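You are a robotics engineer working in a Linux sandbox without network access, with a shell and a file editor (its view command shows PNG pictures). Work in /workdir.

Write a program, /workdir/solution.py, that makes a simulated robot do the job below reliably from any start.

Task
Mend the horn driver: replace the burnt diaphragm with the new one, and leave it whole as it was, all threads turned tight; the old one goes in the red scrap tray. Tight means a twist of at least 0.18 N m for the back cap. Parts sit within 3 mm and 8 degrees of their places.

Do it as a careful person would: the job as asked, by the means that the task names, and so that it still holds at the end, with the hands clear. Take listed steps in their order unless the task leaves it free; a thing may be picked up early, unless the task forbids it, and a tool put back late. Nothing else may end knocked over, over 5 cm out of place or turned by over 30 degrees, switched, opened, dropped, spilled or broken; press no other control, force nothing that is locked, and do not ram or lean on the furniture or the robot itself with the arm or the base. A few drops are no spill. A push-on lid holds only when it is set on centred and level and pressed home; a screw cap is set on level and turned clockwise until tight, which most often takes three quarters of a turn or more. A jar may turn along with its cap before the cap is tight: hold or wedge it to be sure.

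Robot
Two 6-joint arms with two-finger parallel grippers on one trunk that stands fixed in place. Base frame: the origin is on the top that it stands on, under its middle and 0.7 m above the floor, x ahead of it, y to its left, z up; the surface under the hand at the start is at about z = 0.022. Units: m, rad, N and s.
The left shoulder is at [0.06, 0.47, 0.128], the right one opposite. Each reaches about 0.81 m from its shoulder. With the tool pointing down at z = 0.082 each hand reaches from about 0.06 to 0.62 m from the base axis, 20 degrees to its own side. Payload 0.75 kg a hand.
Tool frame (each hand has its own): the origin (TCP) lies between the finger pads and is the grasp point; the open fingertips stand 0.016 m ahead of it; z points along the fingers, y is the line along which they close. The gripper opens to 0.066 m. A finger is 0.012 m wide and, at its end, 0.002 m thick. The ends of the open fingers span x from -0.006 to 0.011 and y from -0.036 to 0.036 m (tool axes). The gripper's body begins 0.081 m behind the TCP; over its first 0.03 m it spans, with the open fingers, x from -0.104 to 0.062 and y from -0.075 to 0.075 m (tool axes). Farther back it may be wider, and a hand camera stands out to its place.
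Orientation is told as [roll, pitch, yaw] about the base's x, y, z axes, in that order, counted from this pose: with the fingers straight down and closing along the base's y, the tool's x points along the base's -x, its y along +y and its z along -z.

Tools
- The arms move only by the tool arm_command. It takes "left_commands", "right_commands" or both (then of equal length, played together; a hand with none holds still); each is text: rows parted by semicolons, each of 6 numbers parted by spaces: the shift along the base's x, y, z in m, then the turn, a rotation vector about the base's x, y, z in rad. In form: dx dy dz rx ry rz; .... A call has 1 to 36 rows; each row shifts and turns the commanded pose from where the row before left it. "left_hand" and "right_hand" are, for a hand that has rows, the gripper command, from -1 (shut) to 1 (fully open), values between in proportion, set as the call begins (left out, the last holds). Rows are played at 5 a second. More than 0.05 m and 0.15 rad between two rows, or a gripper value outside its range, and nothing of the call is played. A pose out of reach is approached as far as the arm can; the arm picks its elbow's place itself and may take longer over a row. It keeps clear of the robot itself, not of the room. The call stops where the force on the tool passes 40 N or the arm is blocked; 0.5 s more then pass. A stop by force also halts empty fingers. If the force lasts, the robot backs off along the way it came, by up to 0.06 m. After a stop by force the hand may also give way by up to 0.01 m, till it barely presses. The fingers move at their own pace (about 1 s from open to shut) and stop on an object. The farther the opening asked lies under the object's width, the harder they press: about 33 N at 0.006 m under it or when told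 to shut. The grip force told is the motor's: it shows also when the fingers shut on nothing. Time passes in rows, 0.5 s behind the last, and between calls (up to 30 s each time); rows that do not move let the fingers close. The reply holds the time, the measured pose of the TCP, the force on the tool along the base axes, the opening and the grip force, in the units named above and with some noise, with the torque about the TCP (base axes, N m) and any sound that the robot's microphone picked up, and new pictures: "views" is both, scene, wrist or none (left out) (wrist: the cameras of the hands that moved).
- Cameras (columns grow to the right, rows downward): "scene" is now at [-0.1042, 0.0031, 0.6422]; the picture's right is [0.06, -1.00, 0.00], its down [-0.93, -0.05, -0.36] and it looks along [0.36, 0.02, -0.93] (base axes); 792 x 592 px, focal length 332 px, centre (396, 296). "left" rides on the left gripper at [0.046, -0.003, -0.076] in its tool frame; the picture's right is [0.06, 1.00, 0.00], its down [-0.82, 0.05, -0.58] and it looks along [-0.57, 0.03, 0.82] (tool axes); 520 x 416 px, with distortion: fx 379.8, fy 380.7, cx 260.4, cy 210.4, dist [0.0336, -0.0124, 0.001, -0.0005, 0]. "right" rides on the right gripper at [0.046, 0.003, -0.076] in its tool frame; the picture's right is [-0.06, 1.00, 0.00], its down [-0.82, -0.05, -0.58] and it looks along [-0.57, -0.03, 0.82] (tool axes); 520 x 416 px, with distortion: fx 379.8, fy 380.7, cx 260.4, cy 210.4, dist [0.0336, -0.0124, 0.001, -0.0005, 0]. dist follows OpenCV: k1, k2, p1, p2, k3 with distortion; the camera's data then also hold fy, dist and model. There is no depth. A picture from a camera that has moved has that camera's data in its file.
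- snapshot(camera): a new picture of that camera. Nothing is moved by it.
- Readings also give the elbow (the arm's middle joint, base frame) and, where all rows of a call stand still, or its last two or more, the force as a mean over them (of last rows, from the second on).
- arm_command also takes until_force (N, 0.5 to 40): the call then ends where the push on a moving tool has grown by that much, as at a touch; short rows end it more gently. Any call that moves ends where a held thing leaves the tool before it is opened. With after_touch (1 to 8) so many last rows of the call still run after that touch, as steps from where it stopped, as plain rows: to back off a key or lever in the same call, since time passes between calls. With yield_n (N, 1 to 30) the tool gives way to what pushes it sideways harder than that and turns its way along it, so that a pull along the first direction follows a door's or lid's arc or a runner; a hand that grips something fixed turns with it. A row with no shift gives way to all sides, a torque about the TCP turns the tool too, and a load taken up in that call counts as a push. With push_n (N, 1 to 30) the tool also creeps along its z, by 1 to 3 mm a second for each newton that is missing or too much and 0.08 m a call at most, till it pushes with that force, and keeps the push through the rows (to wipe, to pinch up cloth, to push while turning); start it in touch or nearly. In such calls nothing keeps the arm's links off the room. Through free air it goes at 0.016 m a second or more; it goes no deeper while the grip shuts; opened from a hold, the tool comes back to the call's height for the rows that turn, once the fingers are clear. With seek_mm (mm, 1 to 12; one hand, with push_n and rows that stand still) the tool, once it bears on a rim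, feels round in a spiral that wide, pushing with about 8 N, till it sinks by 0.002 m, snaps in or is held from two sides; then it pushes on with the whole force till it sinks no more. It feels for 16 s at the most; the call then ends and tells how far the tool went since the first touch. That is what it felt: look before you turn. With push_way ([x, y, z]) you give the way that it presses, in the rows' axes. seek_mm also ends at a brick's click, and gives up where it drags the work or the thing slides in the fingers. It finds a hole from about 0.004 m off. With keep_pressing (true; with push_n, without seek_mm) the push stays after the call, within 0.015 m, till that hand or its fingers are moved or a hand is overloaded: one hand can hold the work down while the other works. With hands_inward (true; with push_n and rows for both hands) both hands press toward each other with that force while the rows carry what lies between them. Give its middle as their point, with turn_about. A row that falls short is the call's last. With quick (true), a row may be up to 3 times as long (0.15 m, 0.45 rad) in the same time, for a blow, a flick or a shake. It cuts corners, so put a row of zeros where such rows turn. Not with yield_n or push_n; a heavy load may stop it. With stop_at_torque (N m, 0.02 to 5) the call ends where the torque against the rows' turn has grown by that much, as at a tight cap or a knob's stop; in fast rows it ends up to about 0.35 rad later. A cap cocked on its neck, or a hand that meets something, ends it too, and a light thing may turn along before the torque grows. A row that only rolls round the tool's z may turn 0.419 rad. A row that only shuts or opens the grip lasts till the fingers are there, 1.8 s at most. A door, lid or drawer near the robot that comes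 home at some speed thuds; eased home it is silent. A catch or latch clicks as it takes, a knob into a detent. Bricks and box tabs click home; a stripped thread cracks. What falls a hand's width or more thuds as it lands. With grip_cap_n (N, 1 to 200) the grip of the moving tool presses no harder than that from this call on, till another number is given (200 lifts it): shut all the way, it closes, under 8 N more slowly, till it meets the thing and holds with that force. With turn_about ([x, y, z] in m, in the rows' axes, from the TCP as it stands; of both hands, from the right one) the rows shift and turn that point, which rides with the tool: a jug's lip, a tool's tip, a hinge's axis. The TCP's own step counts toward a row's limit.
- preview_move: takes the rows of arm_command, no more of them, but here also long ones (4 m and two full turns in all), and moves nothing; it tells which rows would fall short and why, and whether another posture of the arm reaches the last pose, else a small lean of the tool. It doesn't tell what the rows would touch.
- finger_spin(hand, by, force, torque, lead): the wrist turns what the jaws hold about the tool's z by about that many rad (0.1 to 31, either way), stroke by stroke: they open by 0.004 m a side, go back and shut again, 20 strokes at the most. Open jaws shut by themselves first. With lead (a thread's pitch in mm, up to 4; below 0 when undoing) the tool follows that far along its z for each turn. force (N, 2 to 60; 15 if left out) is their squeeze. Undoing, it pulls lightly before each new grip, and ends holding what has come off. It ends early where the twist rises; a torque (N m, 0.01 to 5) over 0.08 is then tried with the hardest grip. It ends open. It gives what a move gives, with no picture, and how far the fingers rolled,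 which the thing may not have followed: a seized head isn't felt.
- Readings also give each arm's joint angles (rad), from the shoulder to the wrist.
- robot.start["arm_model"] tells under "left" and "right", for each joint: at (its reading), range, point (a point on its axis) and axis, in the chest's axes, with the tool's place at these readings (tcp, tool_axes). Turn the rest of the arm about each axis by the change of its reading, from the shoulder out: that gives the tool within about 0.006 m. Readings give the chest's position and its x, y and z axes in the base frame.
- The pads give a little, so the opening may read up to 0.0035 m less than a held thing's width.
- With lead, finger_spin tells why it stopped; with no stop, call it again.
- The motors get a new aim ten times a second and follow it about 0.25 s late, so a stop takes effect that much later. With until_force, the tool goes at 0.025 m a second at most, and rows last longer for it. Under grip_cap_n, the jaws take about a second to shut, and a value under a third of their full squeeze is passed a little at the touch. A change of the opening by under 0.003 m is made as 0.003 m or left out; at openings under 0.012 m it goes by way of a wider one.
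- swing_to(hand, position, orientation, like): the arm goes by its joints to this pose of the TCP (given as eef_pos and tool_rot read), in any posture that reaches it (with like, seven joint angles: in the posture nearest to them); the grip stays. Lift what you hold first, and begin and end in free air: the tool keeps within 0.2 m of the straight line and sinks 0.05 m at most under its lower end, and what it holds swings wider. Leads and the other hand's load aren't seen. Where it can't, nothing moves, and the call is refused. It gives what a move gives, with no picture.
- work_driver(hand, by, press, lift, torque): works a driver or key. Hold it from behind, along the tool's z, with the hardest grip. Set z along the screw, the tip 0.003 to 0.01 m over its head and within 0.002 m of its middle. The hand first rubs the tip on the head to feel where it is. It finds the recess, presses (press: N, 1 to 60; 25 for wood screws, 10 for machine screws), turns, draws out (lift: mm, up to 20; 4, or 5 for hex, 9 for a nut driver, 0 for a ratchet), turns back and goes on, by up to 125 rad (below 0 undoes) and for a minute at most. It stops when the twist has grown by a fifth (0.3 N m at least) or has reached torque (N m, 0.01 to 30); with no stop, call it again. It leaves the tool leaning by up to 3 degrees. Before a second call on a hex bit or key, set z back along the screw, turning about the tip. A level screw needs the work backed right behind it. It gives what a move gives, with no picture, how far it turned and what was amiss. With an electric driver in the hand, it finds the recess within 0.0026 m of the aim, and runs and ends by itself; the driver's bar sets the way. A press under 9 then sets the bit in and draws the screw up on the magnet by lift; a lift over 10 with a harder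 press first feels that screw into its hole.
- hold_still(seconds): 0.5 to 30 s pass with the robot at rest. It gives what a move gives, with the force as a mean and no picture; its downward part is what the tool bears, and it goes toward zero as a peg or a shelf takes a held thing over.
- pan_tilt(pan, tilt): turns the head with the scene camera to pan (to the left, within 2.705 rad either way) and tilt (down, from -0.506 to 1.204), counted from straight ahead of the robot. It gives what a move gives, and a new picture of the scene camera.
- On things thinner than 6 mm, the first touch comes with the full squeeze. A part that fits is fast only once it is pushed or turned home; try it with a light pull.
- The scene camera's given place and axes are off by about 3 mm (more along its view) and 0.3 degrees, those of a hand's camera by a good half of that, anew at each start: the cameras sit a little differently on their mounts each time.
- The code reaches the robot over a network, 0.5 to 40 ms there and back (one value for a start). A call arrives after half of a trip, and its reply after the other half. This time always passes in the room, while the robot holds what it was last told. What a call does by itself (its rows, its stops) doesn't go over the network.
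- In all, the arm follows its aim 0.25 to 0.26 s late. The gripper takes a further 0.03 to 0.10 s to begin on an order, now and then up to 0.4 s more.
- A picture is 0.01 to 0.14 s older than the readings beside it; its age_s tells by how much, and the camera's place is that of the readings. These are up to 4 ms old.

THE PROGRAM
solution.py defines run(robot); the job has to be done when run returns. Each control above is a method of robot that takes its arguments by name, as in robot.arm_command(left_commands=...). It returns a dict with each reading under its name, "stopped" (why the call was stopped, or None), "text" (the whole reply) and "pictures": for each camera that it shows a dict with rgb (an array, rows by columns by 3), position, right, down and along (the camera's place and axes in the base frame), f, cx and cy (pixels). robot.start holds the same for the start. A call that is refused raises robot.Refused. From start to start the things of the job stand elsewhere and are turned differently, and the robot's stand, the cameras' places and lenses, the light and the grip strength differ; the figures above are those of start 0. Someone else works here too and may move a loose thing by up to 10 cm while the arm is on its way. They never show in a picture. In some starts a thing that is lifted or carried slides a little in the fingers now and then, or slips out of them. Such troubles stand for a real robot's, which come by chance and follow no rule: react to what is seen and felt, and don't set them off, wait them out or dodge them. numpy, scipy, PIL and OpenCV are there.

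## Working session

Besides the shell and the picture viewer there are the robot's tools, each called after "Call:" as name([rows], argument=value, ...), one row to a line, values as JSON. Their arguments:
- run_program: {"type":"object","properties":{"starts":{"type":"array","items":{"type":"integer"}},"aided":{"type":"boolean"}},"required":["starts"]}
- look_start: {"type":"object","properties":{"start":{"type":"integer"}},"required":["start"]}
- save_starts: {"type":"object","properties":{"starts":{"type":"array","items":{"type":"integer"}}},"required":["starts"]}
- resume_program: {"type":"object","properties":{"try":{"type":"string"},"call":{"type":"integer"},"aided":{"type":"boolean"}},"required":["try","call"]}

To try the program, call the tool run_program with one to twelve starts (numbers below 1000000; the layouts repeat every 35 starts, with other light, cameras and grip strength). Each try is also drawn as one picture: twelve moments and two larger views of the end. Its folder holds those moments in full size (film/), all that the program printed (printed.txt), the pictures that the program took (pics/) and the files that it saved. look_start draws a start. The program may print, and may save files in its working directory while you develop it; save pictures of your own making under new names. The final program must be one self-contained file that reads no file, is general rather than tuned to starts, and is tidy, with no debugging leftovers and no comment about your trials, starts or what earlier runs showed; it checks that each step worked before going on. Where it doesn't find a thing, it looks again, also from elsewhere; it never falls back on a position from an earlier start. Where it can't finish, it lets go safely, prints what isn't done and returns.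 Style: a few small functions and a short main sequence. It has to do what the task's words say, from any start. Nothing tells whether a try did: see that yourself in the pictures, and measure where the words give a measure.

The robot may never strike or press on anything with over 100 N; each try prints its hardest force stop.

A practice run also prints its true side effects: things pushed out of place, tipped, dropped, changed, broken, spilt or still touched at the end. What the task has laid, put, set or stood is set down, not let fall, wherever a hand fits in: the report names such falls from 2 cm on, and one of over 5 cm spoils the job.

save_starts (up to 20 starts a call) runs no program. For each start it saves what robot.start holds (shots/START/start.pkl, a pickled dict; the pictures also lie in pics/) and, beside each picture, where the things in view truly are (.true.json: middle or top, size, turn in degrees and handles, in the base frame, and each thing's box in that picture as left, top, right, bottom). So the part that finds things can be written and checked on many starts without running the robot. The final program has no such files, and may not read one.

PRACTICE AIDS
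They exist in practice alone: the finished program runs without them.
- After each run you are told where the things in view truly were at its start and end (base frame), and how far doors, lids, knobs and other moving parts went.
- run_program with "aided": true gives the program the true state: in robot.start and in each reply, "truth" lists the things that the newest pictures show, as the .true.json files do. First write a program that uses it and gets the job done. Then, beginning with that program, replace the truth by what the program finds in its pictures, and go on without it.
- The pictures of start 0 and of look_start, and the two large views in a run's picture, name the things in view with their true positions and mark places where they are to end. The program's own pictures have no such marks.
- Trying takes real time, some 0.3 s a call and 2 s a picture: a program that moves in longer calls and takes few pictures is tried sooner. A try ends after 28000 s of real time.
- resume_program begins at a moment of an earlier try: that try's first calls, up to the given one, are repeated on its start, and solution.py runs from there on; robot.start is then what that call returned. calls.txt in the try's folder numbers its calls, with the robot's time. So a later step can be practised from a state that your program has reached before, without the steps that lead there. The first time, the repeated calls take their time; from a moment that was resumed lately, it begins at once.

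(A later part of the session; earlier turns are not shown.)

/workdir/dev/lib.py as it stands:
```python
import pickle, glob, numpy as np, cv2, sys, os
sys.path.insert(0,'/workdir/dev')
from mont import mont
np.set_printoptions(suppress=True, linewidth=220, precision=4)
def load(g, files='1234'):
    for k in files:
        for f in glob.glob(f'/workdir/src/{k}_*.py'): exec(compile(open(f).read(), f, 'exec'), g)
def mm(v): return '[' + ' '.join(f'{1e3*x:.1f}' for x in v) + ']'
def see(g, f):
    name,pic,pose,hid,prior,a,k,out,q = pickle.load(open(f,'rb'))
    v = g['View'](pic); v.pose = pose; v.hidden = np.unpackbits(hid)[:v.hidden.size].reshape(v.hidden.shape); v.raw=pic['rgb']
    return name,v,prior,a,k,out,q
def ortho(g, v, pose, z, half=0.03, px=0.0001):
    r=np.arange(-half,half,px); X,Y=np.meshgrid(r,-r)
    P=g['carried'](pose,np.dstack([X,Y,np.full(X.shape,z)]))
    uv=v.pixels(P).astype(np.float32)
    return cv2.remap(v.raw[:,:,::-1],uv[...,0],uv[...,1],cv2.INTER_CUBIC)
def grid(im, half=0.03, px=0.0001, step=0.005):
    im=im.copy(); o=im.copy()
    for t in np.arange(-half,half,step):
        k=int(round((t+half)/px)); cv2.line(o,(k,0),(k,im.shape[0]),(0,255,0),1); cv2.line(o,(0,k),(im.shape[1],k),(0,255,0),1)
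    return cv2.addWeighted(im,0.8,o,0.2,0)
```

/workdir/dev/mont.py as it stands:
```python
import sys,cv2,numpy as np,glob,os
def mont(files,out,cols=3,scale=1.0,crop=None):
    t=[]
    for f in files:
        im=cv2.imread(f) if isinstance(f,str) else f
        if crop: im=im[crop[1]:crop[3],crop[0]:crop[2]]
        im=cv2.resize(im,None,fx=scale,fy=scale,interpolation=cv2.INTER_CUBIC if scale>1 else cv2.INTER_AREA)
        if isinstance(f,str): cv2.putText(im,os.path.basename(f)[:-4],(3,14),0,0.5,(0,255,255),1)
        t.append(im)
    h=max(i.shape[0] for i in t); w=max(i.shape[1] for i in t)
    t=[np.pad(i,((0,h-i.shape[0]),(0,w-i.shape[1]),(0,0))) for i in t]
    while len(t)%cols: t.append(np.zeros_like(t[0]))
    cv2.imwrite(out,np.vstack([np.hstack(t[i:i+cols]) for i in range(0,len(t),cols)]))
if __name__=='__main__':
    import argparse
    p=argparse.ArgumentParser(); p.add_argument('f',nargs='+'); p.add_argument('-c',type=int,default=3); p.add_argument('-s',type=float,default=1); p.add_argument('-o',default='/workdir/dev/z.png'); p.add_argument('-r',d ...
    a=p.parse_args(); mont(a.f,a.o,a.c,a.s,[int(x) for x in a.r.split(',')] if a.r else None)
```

Call:
run_program(starts=[1,2,3,8], aided=true)

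```text
start 1: the program ran to its end; ended at 301 s after 201 calls; force stops 0; side effects: none; picture: runs/019_start1/film.png
truly, at the start (base frame, m): new diaphragm middle [0.14, 0.127, 0.01], turned -118.0 degrees; back cap middle [0.14, -0.05, 0.067], turned -90.0 degrees; scrap top [0.098, -0.233, 0.004], turned -58.0 degrees; radio volume knob middle [0.341, 0.11, 0.106], turned to 0.0 degrees (shut 0.0, open 270.0); radio tuning knob middle [0.341, 0.133, 0.106], turned to 0.0 degrees (shut 0.0, open 270.0); radio tone knob middle [0.341, 0.156, 0.106], turned to 0.0 degrees (shut 0.0, open 270.0); amplifier board middle [0.356, -0.003, 0.066], turned -90.0 degrees; radio mode slider middle [0.34, 0.195, 0.104], slid to 0.0 (shut 0.0, open 0.012); blue amplifier lead middle [0.401, 0.009, 0.054]; three-inch woofer middle [0.399, -0.056, 0.067], turned -78.0 degrees; terminal tag middle [0.364, -0.082, 0.051], turned -40.0 degrees; small transformer middle [0.468, -0.007, 0.063], turned -132.0 degrees; portable radio middle [0.365, 0.196, 0.057], turned -90.0 degrees; subwoofer cabinet middle [0.407, -0.373, 0.109], turned -54.0 degrees; square speaker box middle [0.405, -0.047, 0.026], turned -90.0 degrees; short cream wire middle [0.409, -0.099, 0.051], turned -90.0 degrees
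truly, at the end (base frame, m): new diaphragm middle [0.14, 0.127, 0.01], turned -118.0 degrees; clamp ring middle [0.14, -0.05, 0.069], turned -90.0 degrees; back cap middle [0.237, -0.002, 0.023], turned 74.0 degrees; burnt diaphragm middle [0.14, -0.05, 0.059], turned -90.0 degrees; scrap top [0.098, -0.233, 0.004], turned -58.0 degrees; radio mode slider middle [0.34, 0.195, 0.104], slid to 0.0 (shut 0.0, open 0.012); radio tone knob middle [0.341, 0.156, 0.106], turned to 0.0 degrees (shut 0.0, open 270.0); radio tuning knob middle [0.341, 0.133, 0.106], turned to 0.0 degrees (shut 0.0, open 270.0); red scrap tray middle [0.098, -0.233, 0.013], turned -58.0 degrees; white parts tray middle [0.126, 0.177, 0.007], turned -118.0 degrees; radio volume knob middle [0.341, 0.11, 0.106], turned to 0.0 degrees (shut 0.0, open 270.0); black rubber strip middle [0.248, -0.349, 0.002], turned -89.0 degrees; portable radio middle [0.365, 0.196, 0.057], turned -90.0 degrees; pink repair ticket middle [0.29, -0.338, 0.001], its own corners [[0.301, -0.302, 0.0], [0.253, -0.337, 0.0], [0.279, -0.374, 0.0], [0.327, -0.339, 0.0]], 100% lying open; subwoofer cabinet middle [0.407, -0.373, 0.109], turned -54.0 degrees; blue cable hank middle [0.433, 0.256, 0.062], turned -90.0 degrees
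truly, parts that move: radio volume knob turns from 0 (shut) to 270 (open) degrees: 0 at the start, 0 to 0 on the way, 0 at the end; radio tuning knob turns from 0 (shut) to 270 (open) degrees: 0 at the start, 0 to 0 on the way, 0 at the end; radio tone knob turns from 0 (shut) to 270 (open) degrees: 0 at the start, 0 to 0 on the way, 0 at the end; radio mode slider slides from 0 (shut) to 12 (open) mm: 0 at the start, 0 to 0 on the way, 0 at the end; right bench drawer slides from 0 (shut) to 280 (open) mm: 0 at the start, 0 to 0 on the way, 0 at the end

start 2: the program ran to its end; ended at 289 s after 198 calls; force stops 0; side effects: none; picture: runs/019_start2/film.png
truly, at the start (base frame, m): new diaphragm middle [0.175, 0.116, 0.01], turned -104.0 degrees; back cap middle [0.14, -0.05, 0.067], turned -90.0 degrees; scrap top [0.157, -0.252, 0.004], turned -98.0 degrees; new four-inch woofer middle [0.31, 0.45, 0.024], turned -90.0 degrees; insulating tape middle [0.43, 0.52, 0.01], turned -90.0 degrees; sanding block middle [0.45, 0.605, 0.015], turned 0.0 degrees; screw dish middle [0.29, 0.585, 0.01], turned -90.0 degrees; blue cable hank middle [0.433, 0.256, 0.062], turned -90.0 degrees; hand brush middle [0.615, 0.522, 0.039], turned -90.0 degrees; subwoofer cabinet middle [0.407, -0.373, 0.109], turned -54.0 degrees; radio cord middle [0.585, 0.384, 0.013]; portable radio middle [0.365, 0.196, 0.057], turned -90.0 degrees; black speaker wire middle [0.409, -0.242, 0.024]; red speaker wire middle [0.409, -0.246, 0.024]; radio tone knob middle [0.341, 0.156, 0.106], turned to 0.0 degrees (shut 0.0, open 270.0); radio plug middle [0.726, 0.45, 0.12], turned -90.0 degrees
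truly, at the end (base frame, m): new diaphragm middle [0.175, 0.116, 0.01], turned -104.0 degrees; clamp ring middle [0.14, -0.05, 0.069], turned -90.0 degrees; back cap middle [0.235, 0.004, 0.023], turned 106.0 degrees; burnt diaphragm middle [0.14, -0.05, 0.059], turned -90.0 degrees; scrap top [0.157, -0.252, 0.004], turned -98.0 degrees; radio tone knob middle [0.341, 0.156, 0.106], turned to 0.0 degrees (shut 0.0, open 270.0); red scrap tray middle [0.157, -0.252, 0.013], turned -98.0 degrees; radio tuning knob middle [0.341, 0.133, 0.106], turned to 0.0 degrees (shut 0.0, open 270.0); white parts tray middle [0.15, 0.161, 0.007], turned -104.0 degrees; radio volume knob middle [0.341, 0.11, 0.106], turned to 0.0 degrees (shut 0.0, open 270.0); black rubber strip middle [0.248, -0.349, 0.002], turned -89.0 degrees; portable radio middle [0.365, 0.196, 0.057], turned -90.0 degrees; pink repair ticket middle [0.29, -0.338, 0.001], its own corners [[0.301, -0.302, 0.0], [0.252, -0.337, 0.0], [0.279, -0.374, 0.0], [0.327, -0.339, 0.0]], 100% lying open; subwoofer cabinet middle [0.407, -0.373, 0.109], turned -54.0 degrees; blue cable hank middle [0.433, 0.256, 0.062], turned -90.0 degrees; horn driver magnet middle [0.14, -0.05, 0.036], turned -90.0 degrees
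truly, parts that move: radio tone knob turns from 0 (shut) to 270 (open) degrees: 0 at the start, 0 to 0 on the way, 0 at the end; radio tuning knob turns from 0 (shut) to 270 (open) degrees: 0 at the start, 0 to 0 on the way, 0 at the end; radio volume knob turns from 0 (shut) to 270 (open) degrees: 0 at the start, 0 to 0 on the way, 0 at the end; right bench drawer slides from 0 (shut) to 280 (open) mm: 0 at the start, 0 to 0 on the way, 0 at the end

start 3: the program ran to its end; ended at 308 s after 213 calls; force stops 0; side effects: none; picture: runs/019_start3/film.png
truly, at the start (base frame, m): new diaphragm middle [0.123, 0.143, 0.01], turned -88.0 degrees; back cap middle [0.14, -0.05, 0.067], turned -90.0 degrees; scrap top [0.107, -0.221, 0.004], turned -121.0 degrees; radio volume knob middle [0.341, 0.11, 0.106], turned to 0.0 degrees (shut 0.0, open 270.0); amplifier board middle [0.356, -0.003, 0.066], turned -90.0 degrees; radio tuning knob middle [0.341, 0.133, 0.106], turned to 0.0 degrees (shut 0.0, open 270.0); radio tone knob middle [0.341, 0.156, 0.106], turned to 0.0 degrees (shut 0.0, open 270.0); three-inch woofer middle [0.399, -0.056, 0.067], turned -78.0 degrees; blue amplifier lead middle [0.401, 0.009, 0.054]; terminal tag middle [0.364, -0.082, 0.051], turned -40.0 degrees; square speaker box middle [0.405, -0.047, 0.026], turned -90.0 degrees; short cream wire middle [0.409, -0.099, 0.051], turned -90.0 degrees; small transformer middle [0.468, -0.007, 0.063], turned -132.0 degrees; subwoofer cabinet middle [0.407, -0.373, 0.109], turned -54.0 degrees; horn driver magnet middle [0.14, -0.05, 0.036], turned -90.0 degrees; red crocodile clip middle [0.482, -0.046, 0.053], turned 118.0 degrees
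truly, at the end (base frame, m): new diaphragm middle [0.123, 0.143, 0.01], turned -88.0 degrees; clamp ring middle [0.14, -0.05, 0.069], turned -90.0 degrees; back cap middle [0.235, 0.003, 0.023], turned 106.0 degrees; burnt diaphragm middle [0.14, -0.05, 0.059], turned -90.0 degrees; scrap top [0.107, -0.221, 0.004], turned -121.0 degrees; radio tone knob middle [0.341, 0.156, 0.106], turned to 0.0 degrees (shut 0.0, open 270.0); radio tuning knob middle [0.341, 0.133, 0.106], turned to 0.0 degrees (shut 0.0, open 270.0); red scrap tray middle [0.107, -0.221, 0.013], turned -121.0 degrees; radio volume knob middle [0.341, 0.11, 0.106], turned to 0.0 degrees (shut 0.0, open 270.0); white parts tray middle [0.087, 0.18, 0.007], turned -88.0 degrees; black rubber strip middle [0.248, -0.349, 0.002], turned -89.0 degrees; portable radio middle [0.365, 0.196, 0.057], turned -90.0 degrees; pink repair ticket middle [0.29, -0.338, 0.001], its own corners [[0.301, -0.302, 0.0], [0.253, -0.337, 0.0], [0.279, -0.374, 0.0], [0.327, -0.339, 0.0]], 100% lying open; subwoofer cabinet middle [0.407, -0.373, 0.109], turned -54.0 degrees; blue cable hank middle [0.433, 0.256, 0.062], turned -90.0 degrees; horn driver magnet middle [0.14, -0.05, 0.036], turned -90.0 degrees
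truly, parts that move: radio volume knob turns from 0 (shut) to 270 (open) degrees: 0 at the start, 0 to 0 on the way, 0 at the end; radio tuning knob turns from 0 (shut) to 270 (open) degrees: 0 at the start, 0 to 0 on the way, 0 at the end; radio tone knob turns from 0 (shut) to 270 (open) degrees: 0 at the start, 0 to 0 on the way, 0 at the end; right bench drawer slides from 0 (shut) to 280 (open) mm: 0 at the start, 0 to 0 on the way, 0 at the end

start 8: the program ran to its end; ended at 513 s after 346 calls; force stops 0; side effects: none; picture: runs/019_start8/film.png
truly, at the start (base frame, m): new diaphragm middle [0.117, 0.171, 0.01], turned -115.0 degrees; back cap middle [0.14, 0.0, 0.067], turned -90.0 degrees; scrap top [0.138, -0.203, 0.004], turned -72.0 degrees; radio volume knob middle [0.341, 0.16, 0.106], turned to 0.0 degrees (shut 0.0, open 270.0); radio tuning knob middle [0.341, 0.183, 0.106], turned to 0.0 degrees (shut 0.0, open 270.0); radio tone knob middle [0.341, 0.206, 0.106], turned to 0.0 degrees (shut 0.0, open 270.0); radio mode slider middle [0.34, 0.245, 0.104], slid to 0.0 (shut 0.0, open 0.012); amplifier board middle [0.356, 0.047, 0.066], turned -90.0 degrees; blue amplifier lead middle [0.401, 0.059, 0.054]; portable radio middle [0.365, 0.246, 0.057], turned -90.0 degrees; three-inch woofer middle [0.399, -0.006, 0.067], turned -78.0 degrees; blue cable hank middle [0.433, 0.306, 0.062], turned -90.0 degrees; small transformer middle [0.468, 0.043, 0.063], turned -132.0 degrees; terminal tag middle [0.364, -0.032, 0.051], turned -40.0 degrees; subwoofer cabinet middle [0.407, -0.323, 0.109], turned -54.0 degrees; square speaker box middle [0.405, 0.003, 0.026], turned -90.0 degrees
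truly, at the end (base frame, m): 
truly, parts that move: radio volume knob turns from 0 (shut) to 270 (open) degrees: 0 at the start, 0 to 0 on the way, 0 at the end; radio tuning knob turns from 0 (shut) to 270 (open) degrees: 0 at the start, 0 to 0 on the way, 0 at the end; radio tone knob turns from 0 (shut) to 270 (open) degrees: 0 at the start, 0 to 0 on the way, 0 at the end; radio mode slider slides from 0 (shut) to 12 (open) mm: 0 at the start, 0 to 0 on the way, 0 at the end; right bench drawer slides from 0 (shut) to 280 (open) mm: 0 at the start, 0 to 0 on the way, 0 at the end
back cap: stopped in row 6 (right hand): the held thing left the tool; the commanded pose is now the measured one
```

```bash
cd /workdir; for s in 1 2 3 8; do echo == $s; grep -E '^## (find|sight|turn|regain|set_a|free)|!!|T back|FOUND|UPRIGHT|lag' runs/019_start$s/log.txt | awk '/T back/{t=$0; next} {if(t)print t; t=""; print}' | cut -c1-120; done
```

```text
== 1
## free_hand
      T back cap [0.14, -0.05, 0.067] -90.0 0
## set_aside back cap
      T back cap [0.235, -0.002, 0.023] 4.0 0
## set_aside back cap 0.00
      T back cap [0.241, -0.001, 0.023] 73.0 0
   lag [-2.8 -4.0 -16.8]
!! staging the hand is blocked
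## free_hand
## regain back cap
## find back cap
## sightings back cap [235.9 2.3 -0.5]
UPRIGHT
## set_aside back cap
      T back cap [0.237, -0.002, 0.023] 74.0 0
## free_hand
== 2
## free_hand
      T back cap [0.14, -0.05, 0.067] -90.0 0
## set_aside back cap
      T back cap [0.234, 0.002, 0.023] 25.0 0
## set_aside back cap 0.00
      T back cap [0.233, 0.004, 0.023] 107.0 0
   lag [-1.7 6.2 -10.0]
   lag [-0.8 8.3 -13.0]
   lag [-1.8 13.4 -6.8]
   lag [-3.1 18.9 -0.4]
!! staging the hand is blocked
## free_hand
## regain back cap
## find back cap
## sightings back cap [234.7 5.3 -0.1]
UPRIGHT
## set_aside back cap
      T back cap [0.235, 0.004, 0.023] 106.0 0
## free_hand
== 3
## free_hand
      T back cap [0.14, -0.05, 0.067] -90.0 0
## set_aside back cap
      T back cap [0.235, 0.005, 0.023] 31.0 0
## set_aside back cap 0.00
      T back cap [0.238, 0.004, 0.023] 106.0 0
   lag [-6.1 -2.7 -17.1]
!! staging the hand is blocked
## free_hand
## regain back cap
## find back cap
## sightings back cap [234.4 5.3 -0.2]
UPRIGHT
## set_aside back cap
      T back cap [0.235, 0.003, 0.023] 106.0 0
## free_hand
== 8
## free_hand
      T back cap [0.14, 0.0, 0.067] -90.0 0
## set_aside back cap
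      T back cap [0.14, 0.0, 0.074] 21.0 0
!! TROUBLE stopped in row 6 (right hand): the held thing left the tool; the commanded pose is now the measured one
## free_hand
## regain back cap
## find back cap
## sightings back cap [142.9 3.6 81.2]
## set_aside back cap
      T back cap [0.227, 0.087, 0.04] 13.0 1
   lag [1.7 1.5 12.3]
      T back cap [0.228, 0.086, 0.044] 13.0 1
   lag [0.1 1.3 13.1]
      T back cap [0.229, 0.089, 0.023] 13.0 0
## set_aside back cap 0.00
      T back cap [0.23, 0.09, 0.023] 107.0 1
   lag [-1.2 4.5 -9.7]
      T back cap [0.231, 0.087, 0.03] -178.0 90
   lag [-3.1 -0.6 -16.4]
      T back cap [0.231, 0.087, 0.031] -178.0 90
!! staging the hand is blocked
## free_hand
      T back cap [0.207, 0.09, 0.03] -161.0 90
## regain back cap
## find back cap
## sightings back cap [233.3 91.4 -1.2]
## turn_up back cap 1.57
## set_aside back cap 1.57
      T back cap [0.229, 0.095, 0.03] 2.0 90
## set_aside back cap 1.57
      T back cap [0.234, 0.076, 0.022] -155.0 180
   lag [-7.5 -0.3 -10.7]
      T back cap [0.233, 0.074, 0.022] -156.0 180
## find back cap
## sightings back cap [231.4 91.6 -0.3]
## sightings back cap [218.0 96.0 0.0]
## turn_up back cap 3.14
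## set_aside back cap 3.14
!! TROUBLE the back cap is not where it should be
## free_hand
```

View /workdir/runs/019_start8/film.png

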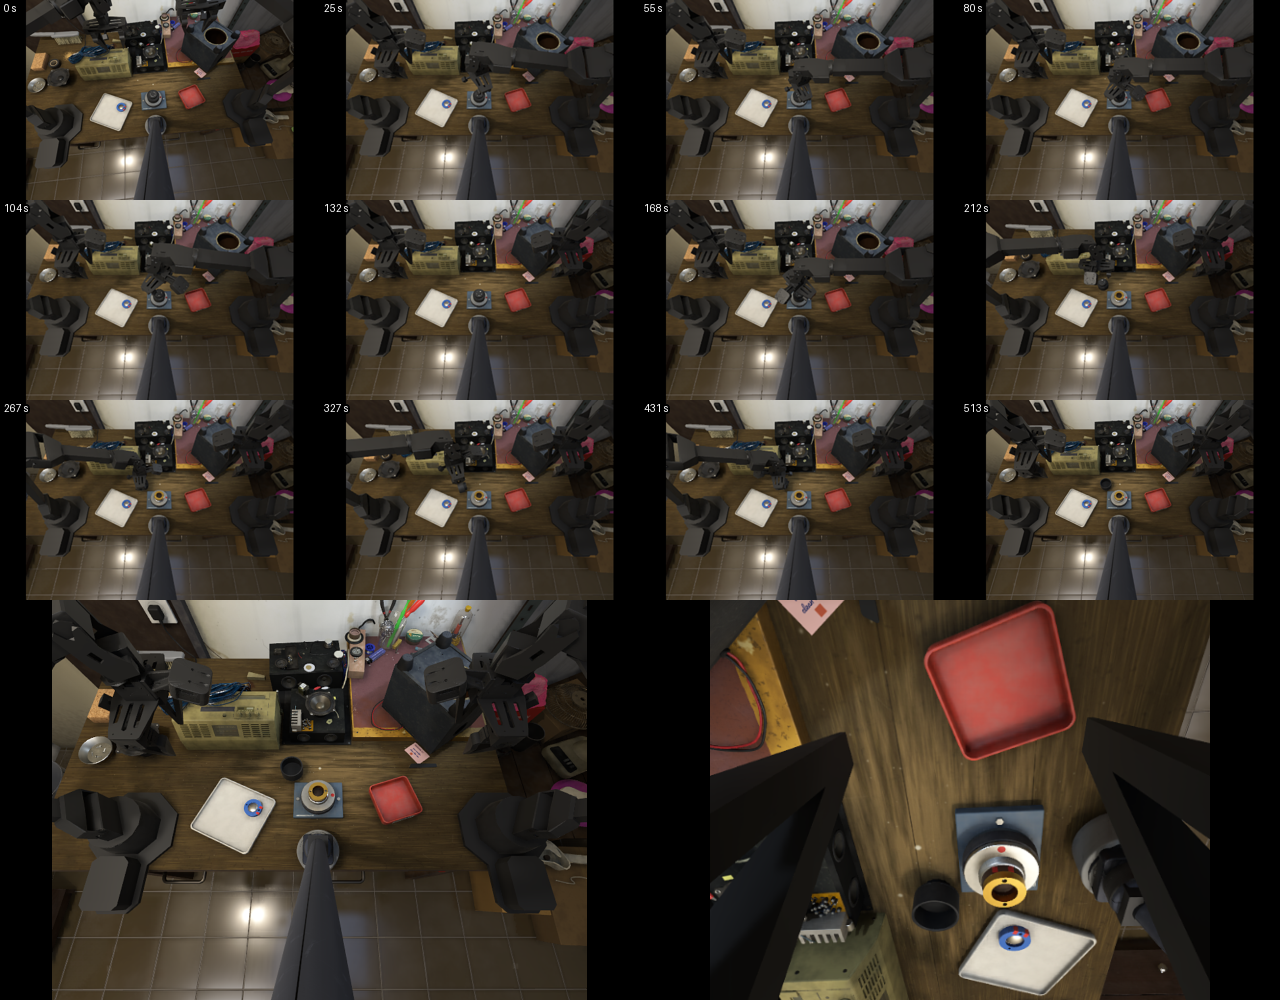

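```bash
cd /workdir; for s in 1 2; do echo == $s; grep -B22 -A1 '!! staging' runs/019_start$s/log.txt | sed -E 's/; the commanded.*//' | cut -c1-175; done; echo == 8; grep -n CARRY runs/019_start8/log.txt; awk '/## sightings back cap \[233.3/{p=1} p' runs/019_start8/log.txt | grep -E 'see|GRIP|CARRY|^##|T back|hand=' | awk '/see back cap[123]/ && $6<0.66 {next} {print}' | cut -c1-150 | head -90
```

```text
== 1
   138 see back cap1e-09 q 0.91 [235.9 2.5 -0.3] tilt[8.2 -5.2] yaw 1.738 moved [0.1 -0.0 0.2]
139 214s r d[0.3 -0.2 -18.8 -7.4 2.6 51.3] -> [236.1 -0.7 21.0] [-32.3 13.3] 1.721 F 0.4 -1.2 -1.8 Mz -0.01 w 0.0661 0.1 
140 216s r d[-0.7 1.6 1.1 3.8 -1.4 2.4] -> [235.0 0.5 21.1] [-34.7 8.8] 1.723 F -0.7 -0.9 -1.2 Mz 0.02 w 0.0661 0.0 
141 217s r d[0.2 0.6 0.6 2.0 -0.7 0.0] -> [236.4 2.8 23.2] [-38.6 1.2] 1.721 F 2.3 5.5 -0.4 Mz -0.01 w 0.0661 0.0 
142 218s r d[-0.9 -1.7 -1.7 -5.7 2.0 0.6] -> [234.9 0.7 20.4] [-32.5 7.1] 1.726 F 0.6 1.9 -2.0 Mz 0.03 w 0.0661 0.0 
143 220s r d[0.5 0.3 1.5 -0.9 0.2 -1.0] -> [234.6 0.6 22.8] [-32.1 11.2] 1.726 F 0.6 1.2 -0.6 Mz 0.01 w 0.0661 0.1 
144 221s r d[0.8 0.4 0.0 3.1 -1.0 -1.2] -> [235.9 1.8 22.9] [-37.1 4.5] 1.721 F 0.0 1.6 -0.6 Mz -0.03 w 0.0661 0.1 
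   miss [-0.5 -0.8 -0.9 -3.0 0.2 -0.7] at [236.4 3.4 24.1]
   145 see back cap1e-09 q 0.85 [235.9 2.3 -0.5] tilt[6.9 -5.4] yaw 1.763 moved [-0.0 -0.2 -0.2]
146 222s r d[-0.4 -1.1 -1.1 -4.5 1.4 24.1] -> [235.2 -0.1 21.4] [-35.6 12.0] 1.745 F 0.4 0.4 -1.1 Mz 0.01 w 0.0661 0.1 
147 224s r d[0.3 0.8 0.0 4.1 -1.4 0.2] -> [235.2 0.4 21.4] [-34.9 8.1] 1.745 F 0.0 1.7 -0.7 Mz 0.02 w 0.0661 0.0 
   miss [0.2 0.3 0.4 0.6 -1.9 0.2] at [235.7 2.0 22.6]
148 225s r d[0.2 0.3 10.4 7.4 -3.4 -191.6] -> [235.1 -2.0 23.1] [-36.7 22.4] 1.559 F 0.0 -0.2 -3.2 Mz -0.03 w 0.0661 0.0 
149 225s r d[-0.6 -1.9 -4.9 -9.3 2.3 1.9] -> [235.4 -1.9 24.2] [-39.6 23.6] 1.555 F 1.0 3.1 -1.5 Mz 0.01 w 0.0661 0.1 
150 227s r d[0.0 -3.5 -0.3 885.4 -11.4 31.9] -> [235.7 -0.4 36.8] [-45.8 -772.3] 1.593 F -0.4 -0.4 3.4 Mz 0.1 w 0.0661 0.0 
      T back cap [0.238, -0.001, 0.023] 73.0 0
151 228s r d[1.1 3.2 9.6 17.2 -11.8 0.6] -> [235.3 -0.6 36.9] [-41.2 -773.8] 1.599 F 0.4 1.4 -1.9 Mz -0.03 w 0.0661 0.1 
      T back cap [0.239, -0.001, 0.023] 73.0 0
152 230s r d[0.1 -4.8 -18.0 -24.4 2.3 -3.0] -> [238.2 -1.4 35.8] [-53.7 -782.8] 1.515 F -1.1 -8.5 15.3 Mz 0.53 w 0.0661 0.0 
      T back cap [0.241, -0.001, 0.023] 73.0 0
   lag [-2.8 -4.0 -16.8]
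153 231s r d[2.8 4.0 16.8 0.0 0.0 0.0] -> [237.8 -1.3 34.8] [-44.7 -759.5] 1.558 F 0.6 1.1 0.8 Mz -0.04 w 0.0661 0.0 
!! staging the hand is blocked
## free_hand
== 2
   miss [0.2 0.4 -0.6 -3.7 4.7 1.4] at [233.4 5.8 44.2]
   137 see back cap1e-09 q 0.93 [234.3 5.5 -0.2] tilt[0.4 -14.1] yaw 1.647 moved [0.6 -0.6 -0.3]
138 211s r d[0.9 -0.3 -20.9 -5.8 1.3 -15.2] -> [231.9 1.7 21.4] [52.0 -0.1] 1.607 F 0.5 0.0 -1.5 Mz 0.0 w 0.0659 0.0 
139 213s r d[0.7 -0.3 0.0 0.0 0.0 -1.6] -> [232.9 1.3 21.6] [52.0 -0.2] 1.606 F -0.2 1.6 -1.2 Mz 0.0 w 0.0659 0.1 
   miss [-0.2 0.2 0.7 2.9 0.3 -0.3] at [234.5 5.4 22.6]
   140 see back cap1e-09 q 0.84 [234.7 5.3 -0.1] tilt[0.4 -13.6] yaw 1.638 moved [0.5 -0.2 0.1]
   miss [0.2 -0.1 0.8 2.9 0.3 -9.0] at [234.5 5.4 22.6]
141 214s r d[0.2 -0.1 10.8 -1.1 0.3 -76.7] -> [231.7 -1.9 22.1] [58.6 16.8] 1.534 F -0.6 0.8 -3.4 Mz -0.01 w 0.0659 0.1 
142 214s r d[-0.8 -1.5 -5.3 -9.4 2.4 2.1] -> [232.1 -2.0 22.3] [56.6 16.9] 1.534 F 0.8 -0.3 -1.8 Mz 0.01 w 0.0659 0.1 
143 216s r d[1.0 8.4 3.2 -678.7 23.4 33.3] -> [234.7 5.6 32.5] [60.0 472.7] 1.558 F -1.5 -4.6 0.7 Mz 0.01 w 0.0659 0.0  right hand out of reach, approached as far as the arm c
144 216s r d[1.1 0.8 6.6 12.7 -3.1 -2.4] -> [234.9 6.5 36.0] [56.4 466.7] 1.557 F -1.2 -2.4 -0.8 Mz -0.05 w 0.0659 0.0 
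145 217s r d[-1.8 -0.1 -15.5 -210.8 16.4 6.0] -> [234.7 5.0 25.6] [59.6 480.7] 1.559 F 1.8 5.9 -0.6 Mz -0.01 w 0.0659 0.1  right hand out of reach, approached as far as the ar
146 218s r d[-1.6 1.4 -5.1 -194.9 12.7 6.1] -> [234.1 3.4 21.3] [63.2 487.6] 1.56 F 2.6 4.9 0.1 Mz -0.05 w 0.0659 0.1  right hand out of reach, approached as far as the arm ca
147 219s r d[-1.0 3.0 -0.8 -186.9 9.2 7.3] -> [232.3 4.6 24.5] [58.3 488.7] 1.562 F -2.3 -7.2 2.5 Mz 0.02 w 0.0659 0.0  right hand out of reach, approached as far as the arm c
   lag [-1.7 6.2 -10.0]
148 220s r d[0.8 1.8 -4.0 -185.9 12.3 3.1] -> [232.2 4.3 23.5] [59.3 491.4] 1.564 F -1.9 -7.7 2.8 Mz 0.01 w 0.0659 0.0  right hand out of reach, approached as far as the arm c
   lag [-0.8 8.3 -13.0]
149 221s r d[0.9 2.1 -3.0 -182.9 10.5 2.2] -> [234.2 1.3 14.3] [62.4 503.7] 1.572 F 3.8 7.9 10.2 Mz -0.21 w 0.0653 0.0  right hand out of reach, approached as far as the arm c
   lag [-1.8 13.4 -6.8]
150 222s r d[-1.1 5.1 6.2 -168.9 4.0 -1.8] -> [234.4 0.9 14.1] [61.4 506.9] 1.564 F 0.4 -4.5 8.6 Mz -0.09 w 0.0653 0.2  right hand out of reach, approached as far as the arm c
   lag [-3.1 18.9 -0.4]
151 223s r d[3.1 -18.9 0.4 0.0 0.0 0.0] -> [231.7 -10.7 14.7] [51.0 487.2] 1.534 F 6.7 22.3 13.0 Mz -0.75 w 0.0653 0.0 
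!! staging the hand is blocked
## free_hand
== 8
182:   CARRY [232.0 92.0 0.0] 2.27 0.0073
241:   CARRY [232.0 92.0 0.0] -1.53 -0.0128
436:   CARRY [232.0 92.0 0.0] 1.58 -0.0115
491:   CARRY [232.0 92.0 0.0] -1.57 -0.0152
## sightings back cap [233.3 91.4 -1.2]
   216 see back cap q 0.24 [204.5 98.9 6.1] tilt[78.9 -9.6] yaw 0.770 moved [-28.8 7.6 4.1]
   216 see back cap q 0.23 [206.2 104.7 14.5] tilt[173.3 -54.1] yaw 0.775 moved [-27.2 13.3 12.5]
   216 see back cap q 0.22 [215.8 90.2 -11.2] tilt[-113.8 105.7] yaw 0.772 moved [-17.5 -1.2 -13.2]
   216 see back cap q 0.21 [203.2 99.6 9.0] tilt[208.4 26.1] yaw 0.745 moved [-30.1 8.2 7.0]
   216 see back cap q 0.14 [244.5 98.8 8.5] tilt[-138.3 -249.2] yaw 0.793 moved [11.2 7.4 6.5]
   216 see back cap q 0.23 [206.8 102.6 11.1] tilt[67.2 -48.2] yaw 0.771 moved [-26.6 11.2 -0.9]
   216 see back cap q 0.18 [207.4 108.0 21.0] tilt[251.7 -46.6] yaw 0.774 moved [-25.9 16.7 9.0]
   216 see back cap q 0.18 [205.4 97.7 4.8] tilt[-82.4 8.1] yaw 0.776 moved [-27.9 6.3 -7.2]
   216 see back cap q 0.24 [205.6 105.7 18.9] tilt[292.8 1.1] yaw 0.723 moved [-27.7 14.3 6.9]
   216 see back cap q 0.13 [208.6 91.2 8.8] tilt[-233.3 -154.7] yaw 0.758 moved [-24.7 -0.2 -3.2]
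   216 see back cap1.5707963267948966 q 0.73 [205.9 103.7 -1.4] tilt[2.5 -7.9] yaw -1.257 moved [-27.4 12.3 -3.4]
   216 see back cap1.5707963267948966 q 0.72 [205.7 103.7 -1.7] tilt[3.9 -12.6] yaw -1.258 moved [-0.2 -0.0 -0.4]
## turn_up back cap 1.57
## set_aside back cap 1.57
## pick back cap 1.57
   GRIP -1.26 0.0 0.0 0.008
   224 see back cap1.5707963267948966 q 0.78 [207.4 100.9 -0.8] tilt[-4.9 -5.2] yaw -1.272 moved [1.7 -2.8 1.0]
   227 see back cap1.5707963267948966 q 0.76 [206.6 100.3 -0.6] tilt[-6.3 -2.5] yaw -1.278 moved [-0.9 -0.6 0.2]
   232 see back cap1.5707963267948966 q 0.73 [206.9 100.2 -0.3] tilt[-20.9 -7.4] yaw -1.282 moved [0.4 -0.1 0.3]
234 347s l d[0.0 0.0 0.0 0.0 0.0 0.0] hand=-0.09 -> [208.8 97.2 38.3] [-43.5 -18.5] -1.274 F 1.2 -3.4 -0.6 Mz 0.01 w 0.0581 26.0 
      T back cap [0.208, 0.09, 0.03] -162.0 90
      T back cap [0.207, 0.09, 0.06] -162.0 90
   236 see back cap1.5707963267948966 q 0.77 [207.9 100.3 29.5] tilt[-32.3 -9.9] yaw -1.285 moved [0.6 -0.2 -0.4]
   CARRY [232.0 92.0 0.0] 1.58 -0.0115
      T back cap [0.207, 0.088, 0.12] -162.0 90
      T back cap [0.206, 0.101, 0.117] 0.0 93
      T back cap [0.227, 0.099, 0.124] 2.0 92
      T back cap [0.227, 0.099, 0.125] 2.0 91
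      T back cap [0.228, 0.095, 0.079] 3.0 92
      T back cap [0.228, 0.095, 0.078] 3.0 92
      T back cap [0.229, 0.097, 0.06] 2.0 91
      T back cap [0.23, 0.097, 0.06] 2.0 91
   245 see back cap1.5707963267948966 q 0.84 [230.9 92.8 30.5] tilt[12.4 -4.3] yaw 1.565 moved [-1.0 0.6 0.5]
      T back cap [0.231, 0.096, 0.03] 2.0 91
247 366s l d[0.0 0.0 0.0 0.0 0.0 0.0] hand=1.00 -> [234.6 88.3 38.8] [-86.7 -21.8] 1.581 F 1.2 -3.1 -0.7 Mz 0.01 w 0.0659 0.1 
      T back cap [0.229, 0.095, 0.03] 2.0 90
249 370s l d[0.0 0.0 0.0 0.0 0.0 0.0] hand=1.00 -> [234.3 87.8 76.5] [-91.7 -21.8] 1.58 F 0.0 -0.8 0.4 Mz 0.0 w 0.0659 0.1 
   250 see back cap1.5707963267948966 q 0.80 [231.1 91.8 -0.4] tilt[-5.3 -17.2] yaw 1.573 moved [-0.9 -0.2 -0.4]
## set_aside back cap 1.57
## pick back cap 1.57
   GRIP -1.57 -3.14 0.0 -0.0141
   259 see back cap1.5707963267948966 q 0.86 [231.3 92.4 -0.7] tilt[-8.6 -1.5] yaw 1.577 moved [0.2 0.6 -0.3]
   263 see back cap1.5707963267948966 q 0.86 [230.9 92.0 -0.4] tilt[-8.6 -12.5] yaw 1.574 moved [-0.3 -0.4 0.3]
   267 see back cap1.5707963267948966 q 0.71 [230.6 91.5 -0.7] tilt[-9.1 -19.6] yaw 1.568 moved [-0.3 -0.5 -0.3]
268 395s l d[0.0 0.0 0.0 0.0 0.0 0.0] hand=-0.09 -> [232.2 90.8 37.9] [-39.8 -19.3] -1.562 F 0.1 0.2 -0.2 Mz 0.04 w 0.0585 26.4 
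      T back cap [0.229, 0.096, 0.03] 2.0 90
      T back cap [0.229, 0.095, 0.061] 2.0 90
   270 see back cap1.5707963267948966 q 0.73 [231.2 90.6 30.5] tilt[-9.8 -18.5] yaw 1.574 moved [-1.0 0.6 0.1]
   CARRY [232.0 92.0 0.0] -1.57 -0.0152
      T back cap [0.23, 0.097, 0.06] 2.0 90
      T back cap [0.231, 0.096, 0.06] 2.0 91
   273 see back cap1.5707963267948966 q 0.71 [232.2 92.4 29.2] tilt[6.1 -18.7] yaw 1.577 moved [0.4 0.5 -0.0]
      T back cap [0.231, 0.096, 0.03] 2.0 90
275 404s l d[0.0 0.0 0.0 0.0 0.0 0.0] hand=1.00 -> [234.5 90.1 37.4] [-36.1 9.7] -1.564 F 1.8 -3.8 -0.4 Mz 0.0 w 0.0659 0.0 
277 408s l d[0.0 0.0 0.0 0.0 0.0 0.0] hand=1.00 -> [234.8 90.3 73.2] [-38.1 13.6] -1.56 F 0.6 -1.9 -0.6 Mz 0.01 w 0.0659 0.1 
   278 see back cap1.5707963267948966 q 0.84 [231.8 92.2 -0.8] tilt[1.2 -5.4] yaw 1.579 moved [-0.2 0.2 -0.8]
   GRIP -1.56 -3.14 0.0 -0.0149
   280 see back cap1.5707963267948966 q 0.87 [232.7 92.5 -0.6] tilt[-5.7 -1.5] yaw 1.581 moved [0.9 0.3 0.2]
   284 see back cap1.5707963267948966 q 0.83 [232.0 91.9 -0.3] tilt[-5.4 -10.6] yaw 1.573 moved [-0.6 -0.5 0.3]
   289 see back cap1.5707963267948966 q 0.82 [231.4 91.6 -0.3] tilt[0.6 -10.8] yaw 1.570 moved [-0.7 -0.3 -0.0]
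      T back cap [0.229, 0.081, 0.031] 167.0 97
      T back cap [0.239, 0.079, 0.025] -142.0 174
      T back cap [0.244, 0.078, 0.023] -145.0 180
305 443s l d[0.0 0.0 0.0 0.0 0.0 0.0] hand=-0.09 -> [233.4 94.1 36.1] [-42.1 621.6] 1.534 F 1.8 -0.3 0.9 Mz -0.03 w 0.0577 26.3 
      T back cap [0.244, 0.077, 0.023] -145.0 180
      T back cap [0.243, 0.075, 0.046] -145.0 179
      T back cap [0.233, 0.086, 0.028] -155.0 159
      T back cap [0.233, 0.085, 0.028] -155.0 160
      T back cap [0.234, 0.076, 0.022] -155.0 180
      T back cap [0.233, 0.074, 0.022] -156.0 180
312 456s l d[0.0 0.0 0.0 0.0 0.0 0.0] hand=1.00 -> [235.1 81.1 25.1] [-15.2 -764.8] 1.547 F 1.7 3.4 30.9 Mz 0.75 w 0.0622 0.1 
## find back cap
## sightings back cap [231.4 91.6 -0.3]
   323 see back cap q 0.33 [221.9 74.6 1.0] tilt[-2.5 -22.2] yaw 0.784 moved [-9.5 -17.0 -1.0]
   323 see back cap q 0.35 [221.6 74.9 0.3] tilt[-29.3 -77.9] yaw 0.775 moved [-9.8 -16.8 -1.7]
   323 see back cap q 0.35 [223.0 73.8 2.1] tilt[-44.9 74.0] yaw 0.782 moved [-8.4 -17.8 0.1]
   323 see back cap q 0.27 [226.4 78.7 13.6] tilt[94.1 114.1] yaw 0.787 moved [-5.0 -13.0 11.6]
   323 see back cap q 0.33 [222.7 75.9 1.5] tilt[-45.0 -143.0] yaw 0.797 moved [-8.7 -15.7 -0.5]
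   323 see back cap q 0.33 [222.5 75.7 2.9] tilt[37.1 -64.6] yaw 0.784 moved [-8.9 -15.9 -9.1]
   323 see back cap q 0.28 [225.1 80.3 9.6] tilt[72.3 -288.8] yaw 0.785 moved [-6.2 -11.3 -2.4]
   323 see back cap q 0.28 [226.4 75.2 7.9] tilt[-89.2 178.7] yaw 0.782 moved [-5.0 -16.4 -4.1]
   323 see back cap q 0.25 [226.7 78.7 14.5] tilt[86.0 141.1] yaw 0.792 moved [-4.7 -13.0 2.5]
   323 see back cap q 0.33 [222.8 76.1 2.1] tilt[-35.8 -143.4] yaw 0.798 moved [-8.6 -15.5 -9.9]
   323 see back cap3.141592653589793 q 0.69 [224.3 77.9 -1.1] tilt[2.2 -10.2] yaw 0.784 moved [-7.1 -13.7 -3.1]
   323 see back cap3.141592653589793 q 0.70 [224.2 77.9 -1.3] tilt[4.0 -13.4] yaw 0.784 moved [-0.1 0.0 -0.2]
## sightings back cap [218.0 96.0 0.0]
   327 see back cap q 0.37 [223.1 74.1 1.8] tilt[-27.2 -14.6] yaw 0.889 moved [5.1 -21.9 -0.2]
   327 see back cap q 0.38 [222.3 74.3 0.6] tilt[-19.9 -91.7] yaw 0.881 moved [4.3 -21.7 -1.4]
   327 see back cap q 0.26 [226.7 74.8 7.7] tilt[-108.0 158.7] yaw 0.887 moved [8.7 -21.2 5.7]
```

```bash
cd /workdir/dev; python - <<'E'
from lib import *
for s,calls in ((1,(149,150,152)),(2,(142,143,146)),(8,(300,305,308,310,312))):
    model,rec=pickle.load(open(f'/workdir/runs/019_start{s}/rec.pkl','rb'))
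    for n,name,kw,o in rec:
        if n in calls:
            h='left' if 'left_commands' in kw else 'right'; print(s,n,o[h+'_eef_pos'],o[h+'_tool_rot'],o[h+'_joint angles'])
m=model['right']
for k in m: print(k,np.round(m[k],3).tolist())
E
grep -E 'see back cap3' ../runs/019_start8/log.txt | cut -c1-120 | tail -8; python - <<'E'
from lib import *
ims=[cv2.imread(f'/workdir/runs/019_start8/fit{n}.png') for n in (224,232,250,289)]
import glob
fs=sorted(glob.glob('/workdir/runs/019_start8/fit3*.png')); print(fs)
ims+=[cv2.imread(f) for f in fs[-2:]]
mont(ims,'/workdir/dev/z.png',3,1)
E
```

```text
1 149 [0.2354, -0.0019, 0.0242] [-0.04, 0.023, 1.555] [1.23, 0.625, 0.0, 1.333, -0.049, 1.194, -0.307]
1 150 [0.2357, -0.0004, 0.0368] [-0.063, -0.883, 1.593] [1.084, 0.351, 0.0, 2.072, 1.902, 0.347, -2.257]
1 152 [0.2382, -0.0014, 0.0358] [-0.01, -0.902, 1.515] [1.079, 0.356, 0.0, 2.082, 1.991, 0.36, -2.299]
2 142 [0.2321, -0.002, 0.0223] [0.056, 0.019, 1.534] [1.199, 0.642, 0.0, 1.309, 0.049, 1.23, -0.353]
2 143 [0.2347, 0.0056, 0.0325] [0.054, 0.494, 1.558] [1.255, 1.197, 0.0, 0.286, -0.108, 2.145, -0.328]
2 146 [0.2341, 0.0034, 0.0213] [0.058, 0.511, 1.56] [1.255, 1.199, 0.0, 0.326, -0.108, 2.122, -0.323]
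8 300 [0.2321, 0.0942, 0.0357] [-0.054, 0.67, 1.543] [0.991, 0.143, 0.0, 2.272, 1.215, 0.337, 1.454]
8 305 [0.2334, 0.0941, 0.0361] [-0.065, 0.67, 1.534] [0.991, 0.143, 0.0, 2.272, 1.213, 0.333, 1.449]
8 308 [0.2369, 0.0845, 0.0559] [-0.073, -0.89, 1.635] [1.264, 0.939, 0.0, 0.887, -0.314, 2.155, 2.805]
8 310 [0.2372, 0.0831, 0.0308] [-0.099, -0.878, 1.647] [1.267, 0.969, 0.0, 0.913, -0.314, 2.089, 2.831]
8 312 [0.2351, 0.0811, 0.0251] [0.003, -0.871, 1.547] [1.264, 0.981, 0.0, 0.901, -0.286, 2.084, 2.779]
at [0.871, 0.104, 0.0, 1.229, 0.001, 1.822, 0.865]
range [[-3.054, 3.054], [-1.815, 1.222], [0.0, 0.0], [0.035, 3.107], [-3.054, 3.054], [-1.833, 2.199], [-3.054, 3.054]]
point [[0.06, -0.47, -0.048], [0.06, -0.47, 0.0], [0.06, -0.47, 0.0], [0.118, -0.401, 0.292], [0.243, -0.252, 0.339], [0.306, -0.178, 0.363], [0.305, -0.179, 0.258]]
axis [[0.0, 0.0, 1.0], [-0.765, 0.644, 0.0], [0.0, 0.0, 0.0], [-0.765, 0.644, 0.0], [0.626, 0.744, 0.235], [-0.765, 0.644, 0.001], [-0.009, -0.01, -1.0]]
   216 see back cap3.141592653589793 q 0.19 [227.7 102.7 2.8] tilt[-6.6 7.7] yaw 0.771 moved [0.3 0.9 1.1]
   323 see back cap3.141592653589793 q 0.69 [224.3 77.9 -1.1] tilt[2.2 -10.2] yaw 0.784 moved [-7.1 -13.7 -3.1]
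   323 see back cap3.141592653589793 q 0.70 [224.2 77.9 -1.3] tilt[4.0 -13.4] yaw 0.784 moved [-0.1 0.0 -0.2]
   327 see back cap3.141592653589793 q 0.75 [224.4 77.3 -0.8] tilt[4.4 -7.8] yaw 0.889 moved [6.4 -18.7 -2.8]
   327 see back cap3.141592653589793 q 0.74 [224.3 77.4 -1.0] tilt[6.6 -10.6] yaw 0.889 moved [-0.1 0.0 -0.1]
   334 see back cap3.141592653589793 q 0.91 [224.6 75.1 0.2] tilt[4.4 -4.5] yaw 0.889 moved [0.2 -2.2 1.2]
   337 see back cap3.141592653589793 q 0.76 [224.2 74.6 0.1] tilt[6.2 -6.3] yaw 0.889 moved [-0.3 -0.6 -0.1]
   342 see back cap3.141592653589793 q 0.34 [225.0 74.5 0.0] tilt[26.5 -2.8] yaw 0.889 moved [0.8 -0.1 -0.1]
['/workdir/runs/019_start8/fit323.png', '/workdir/runs/019_start8/fit327.png', '/workdir/runs/019_start8/fit334.png', '/workdir/runs/019_start8/fit337.png', '/workdir/runs/019_start8/fit342.png']Traceback (most recent call last):
  File "<stdin>", line 8, in <module>
    return _wrapfunc(a, 'round', decimals=decimals, out=out)
    return _wrapit(obj, method, *args, **kwds)
    result = getattr(arr, method)(*args, **kwds)
numpy._core._exceptions._UFuncOutputCastingError: Cannot cast ufunc 'multiply' output from dtype('float64') to dtype('bool') with casting rule 'same_kind'
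```

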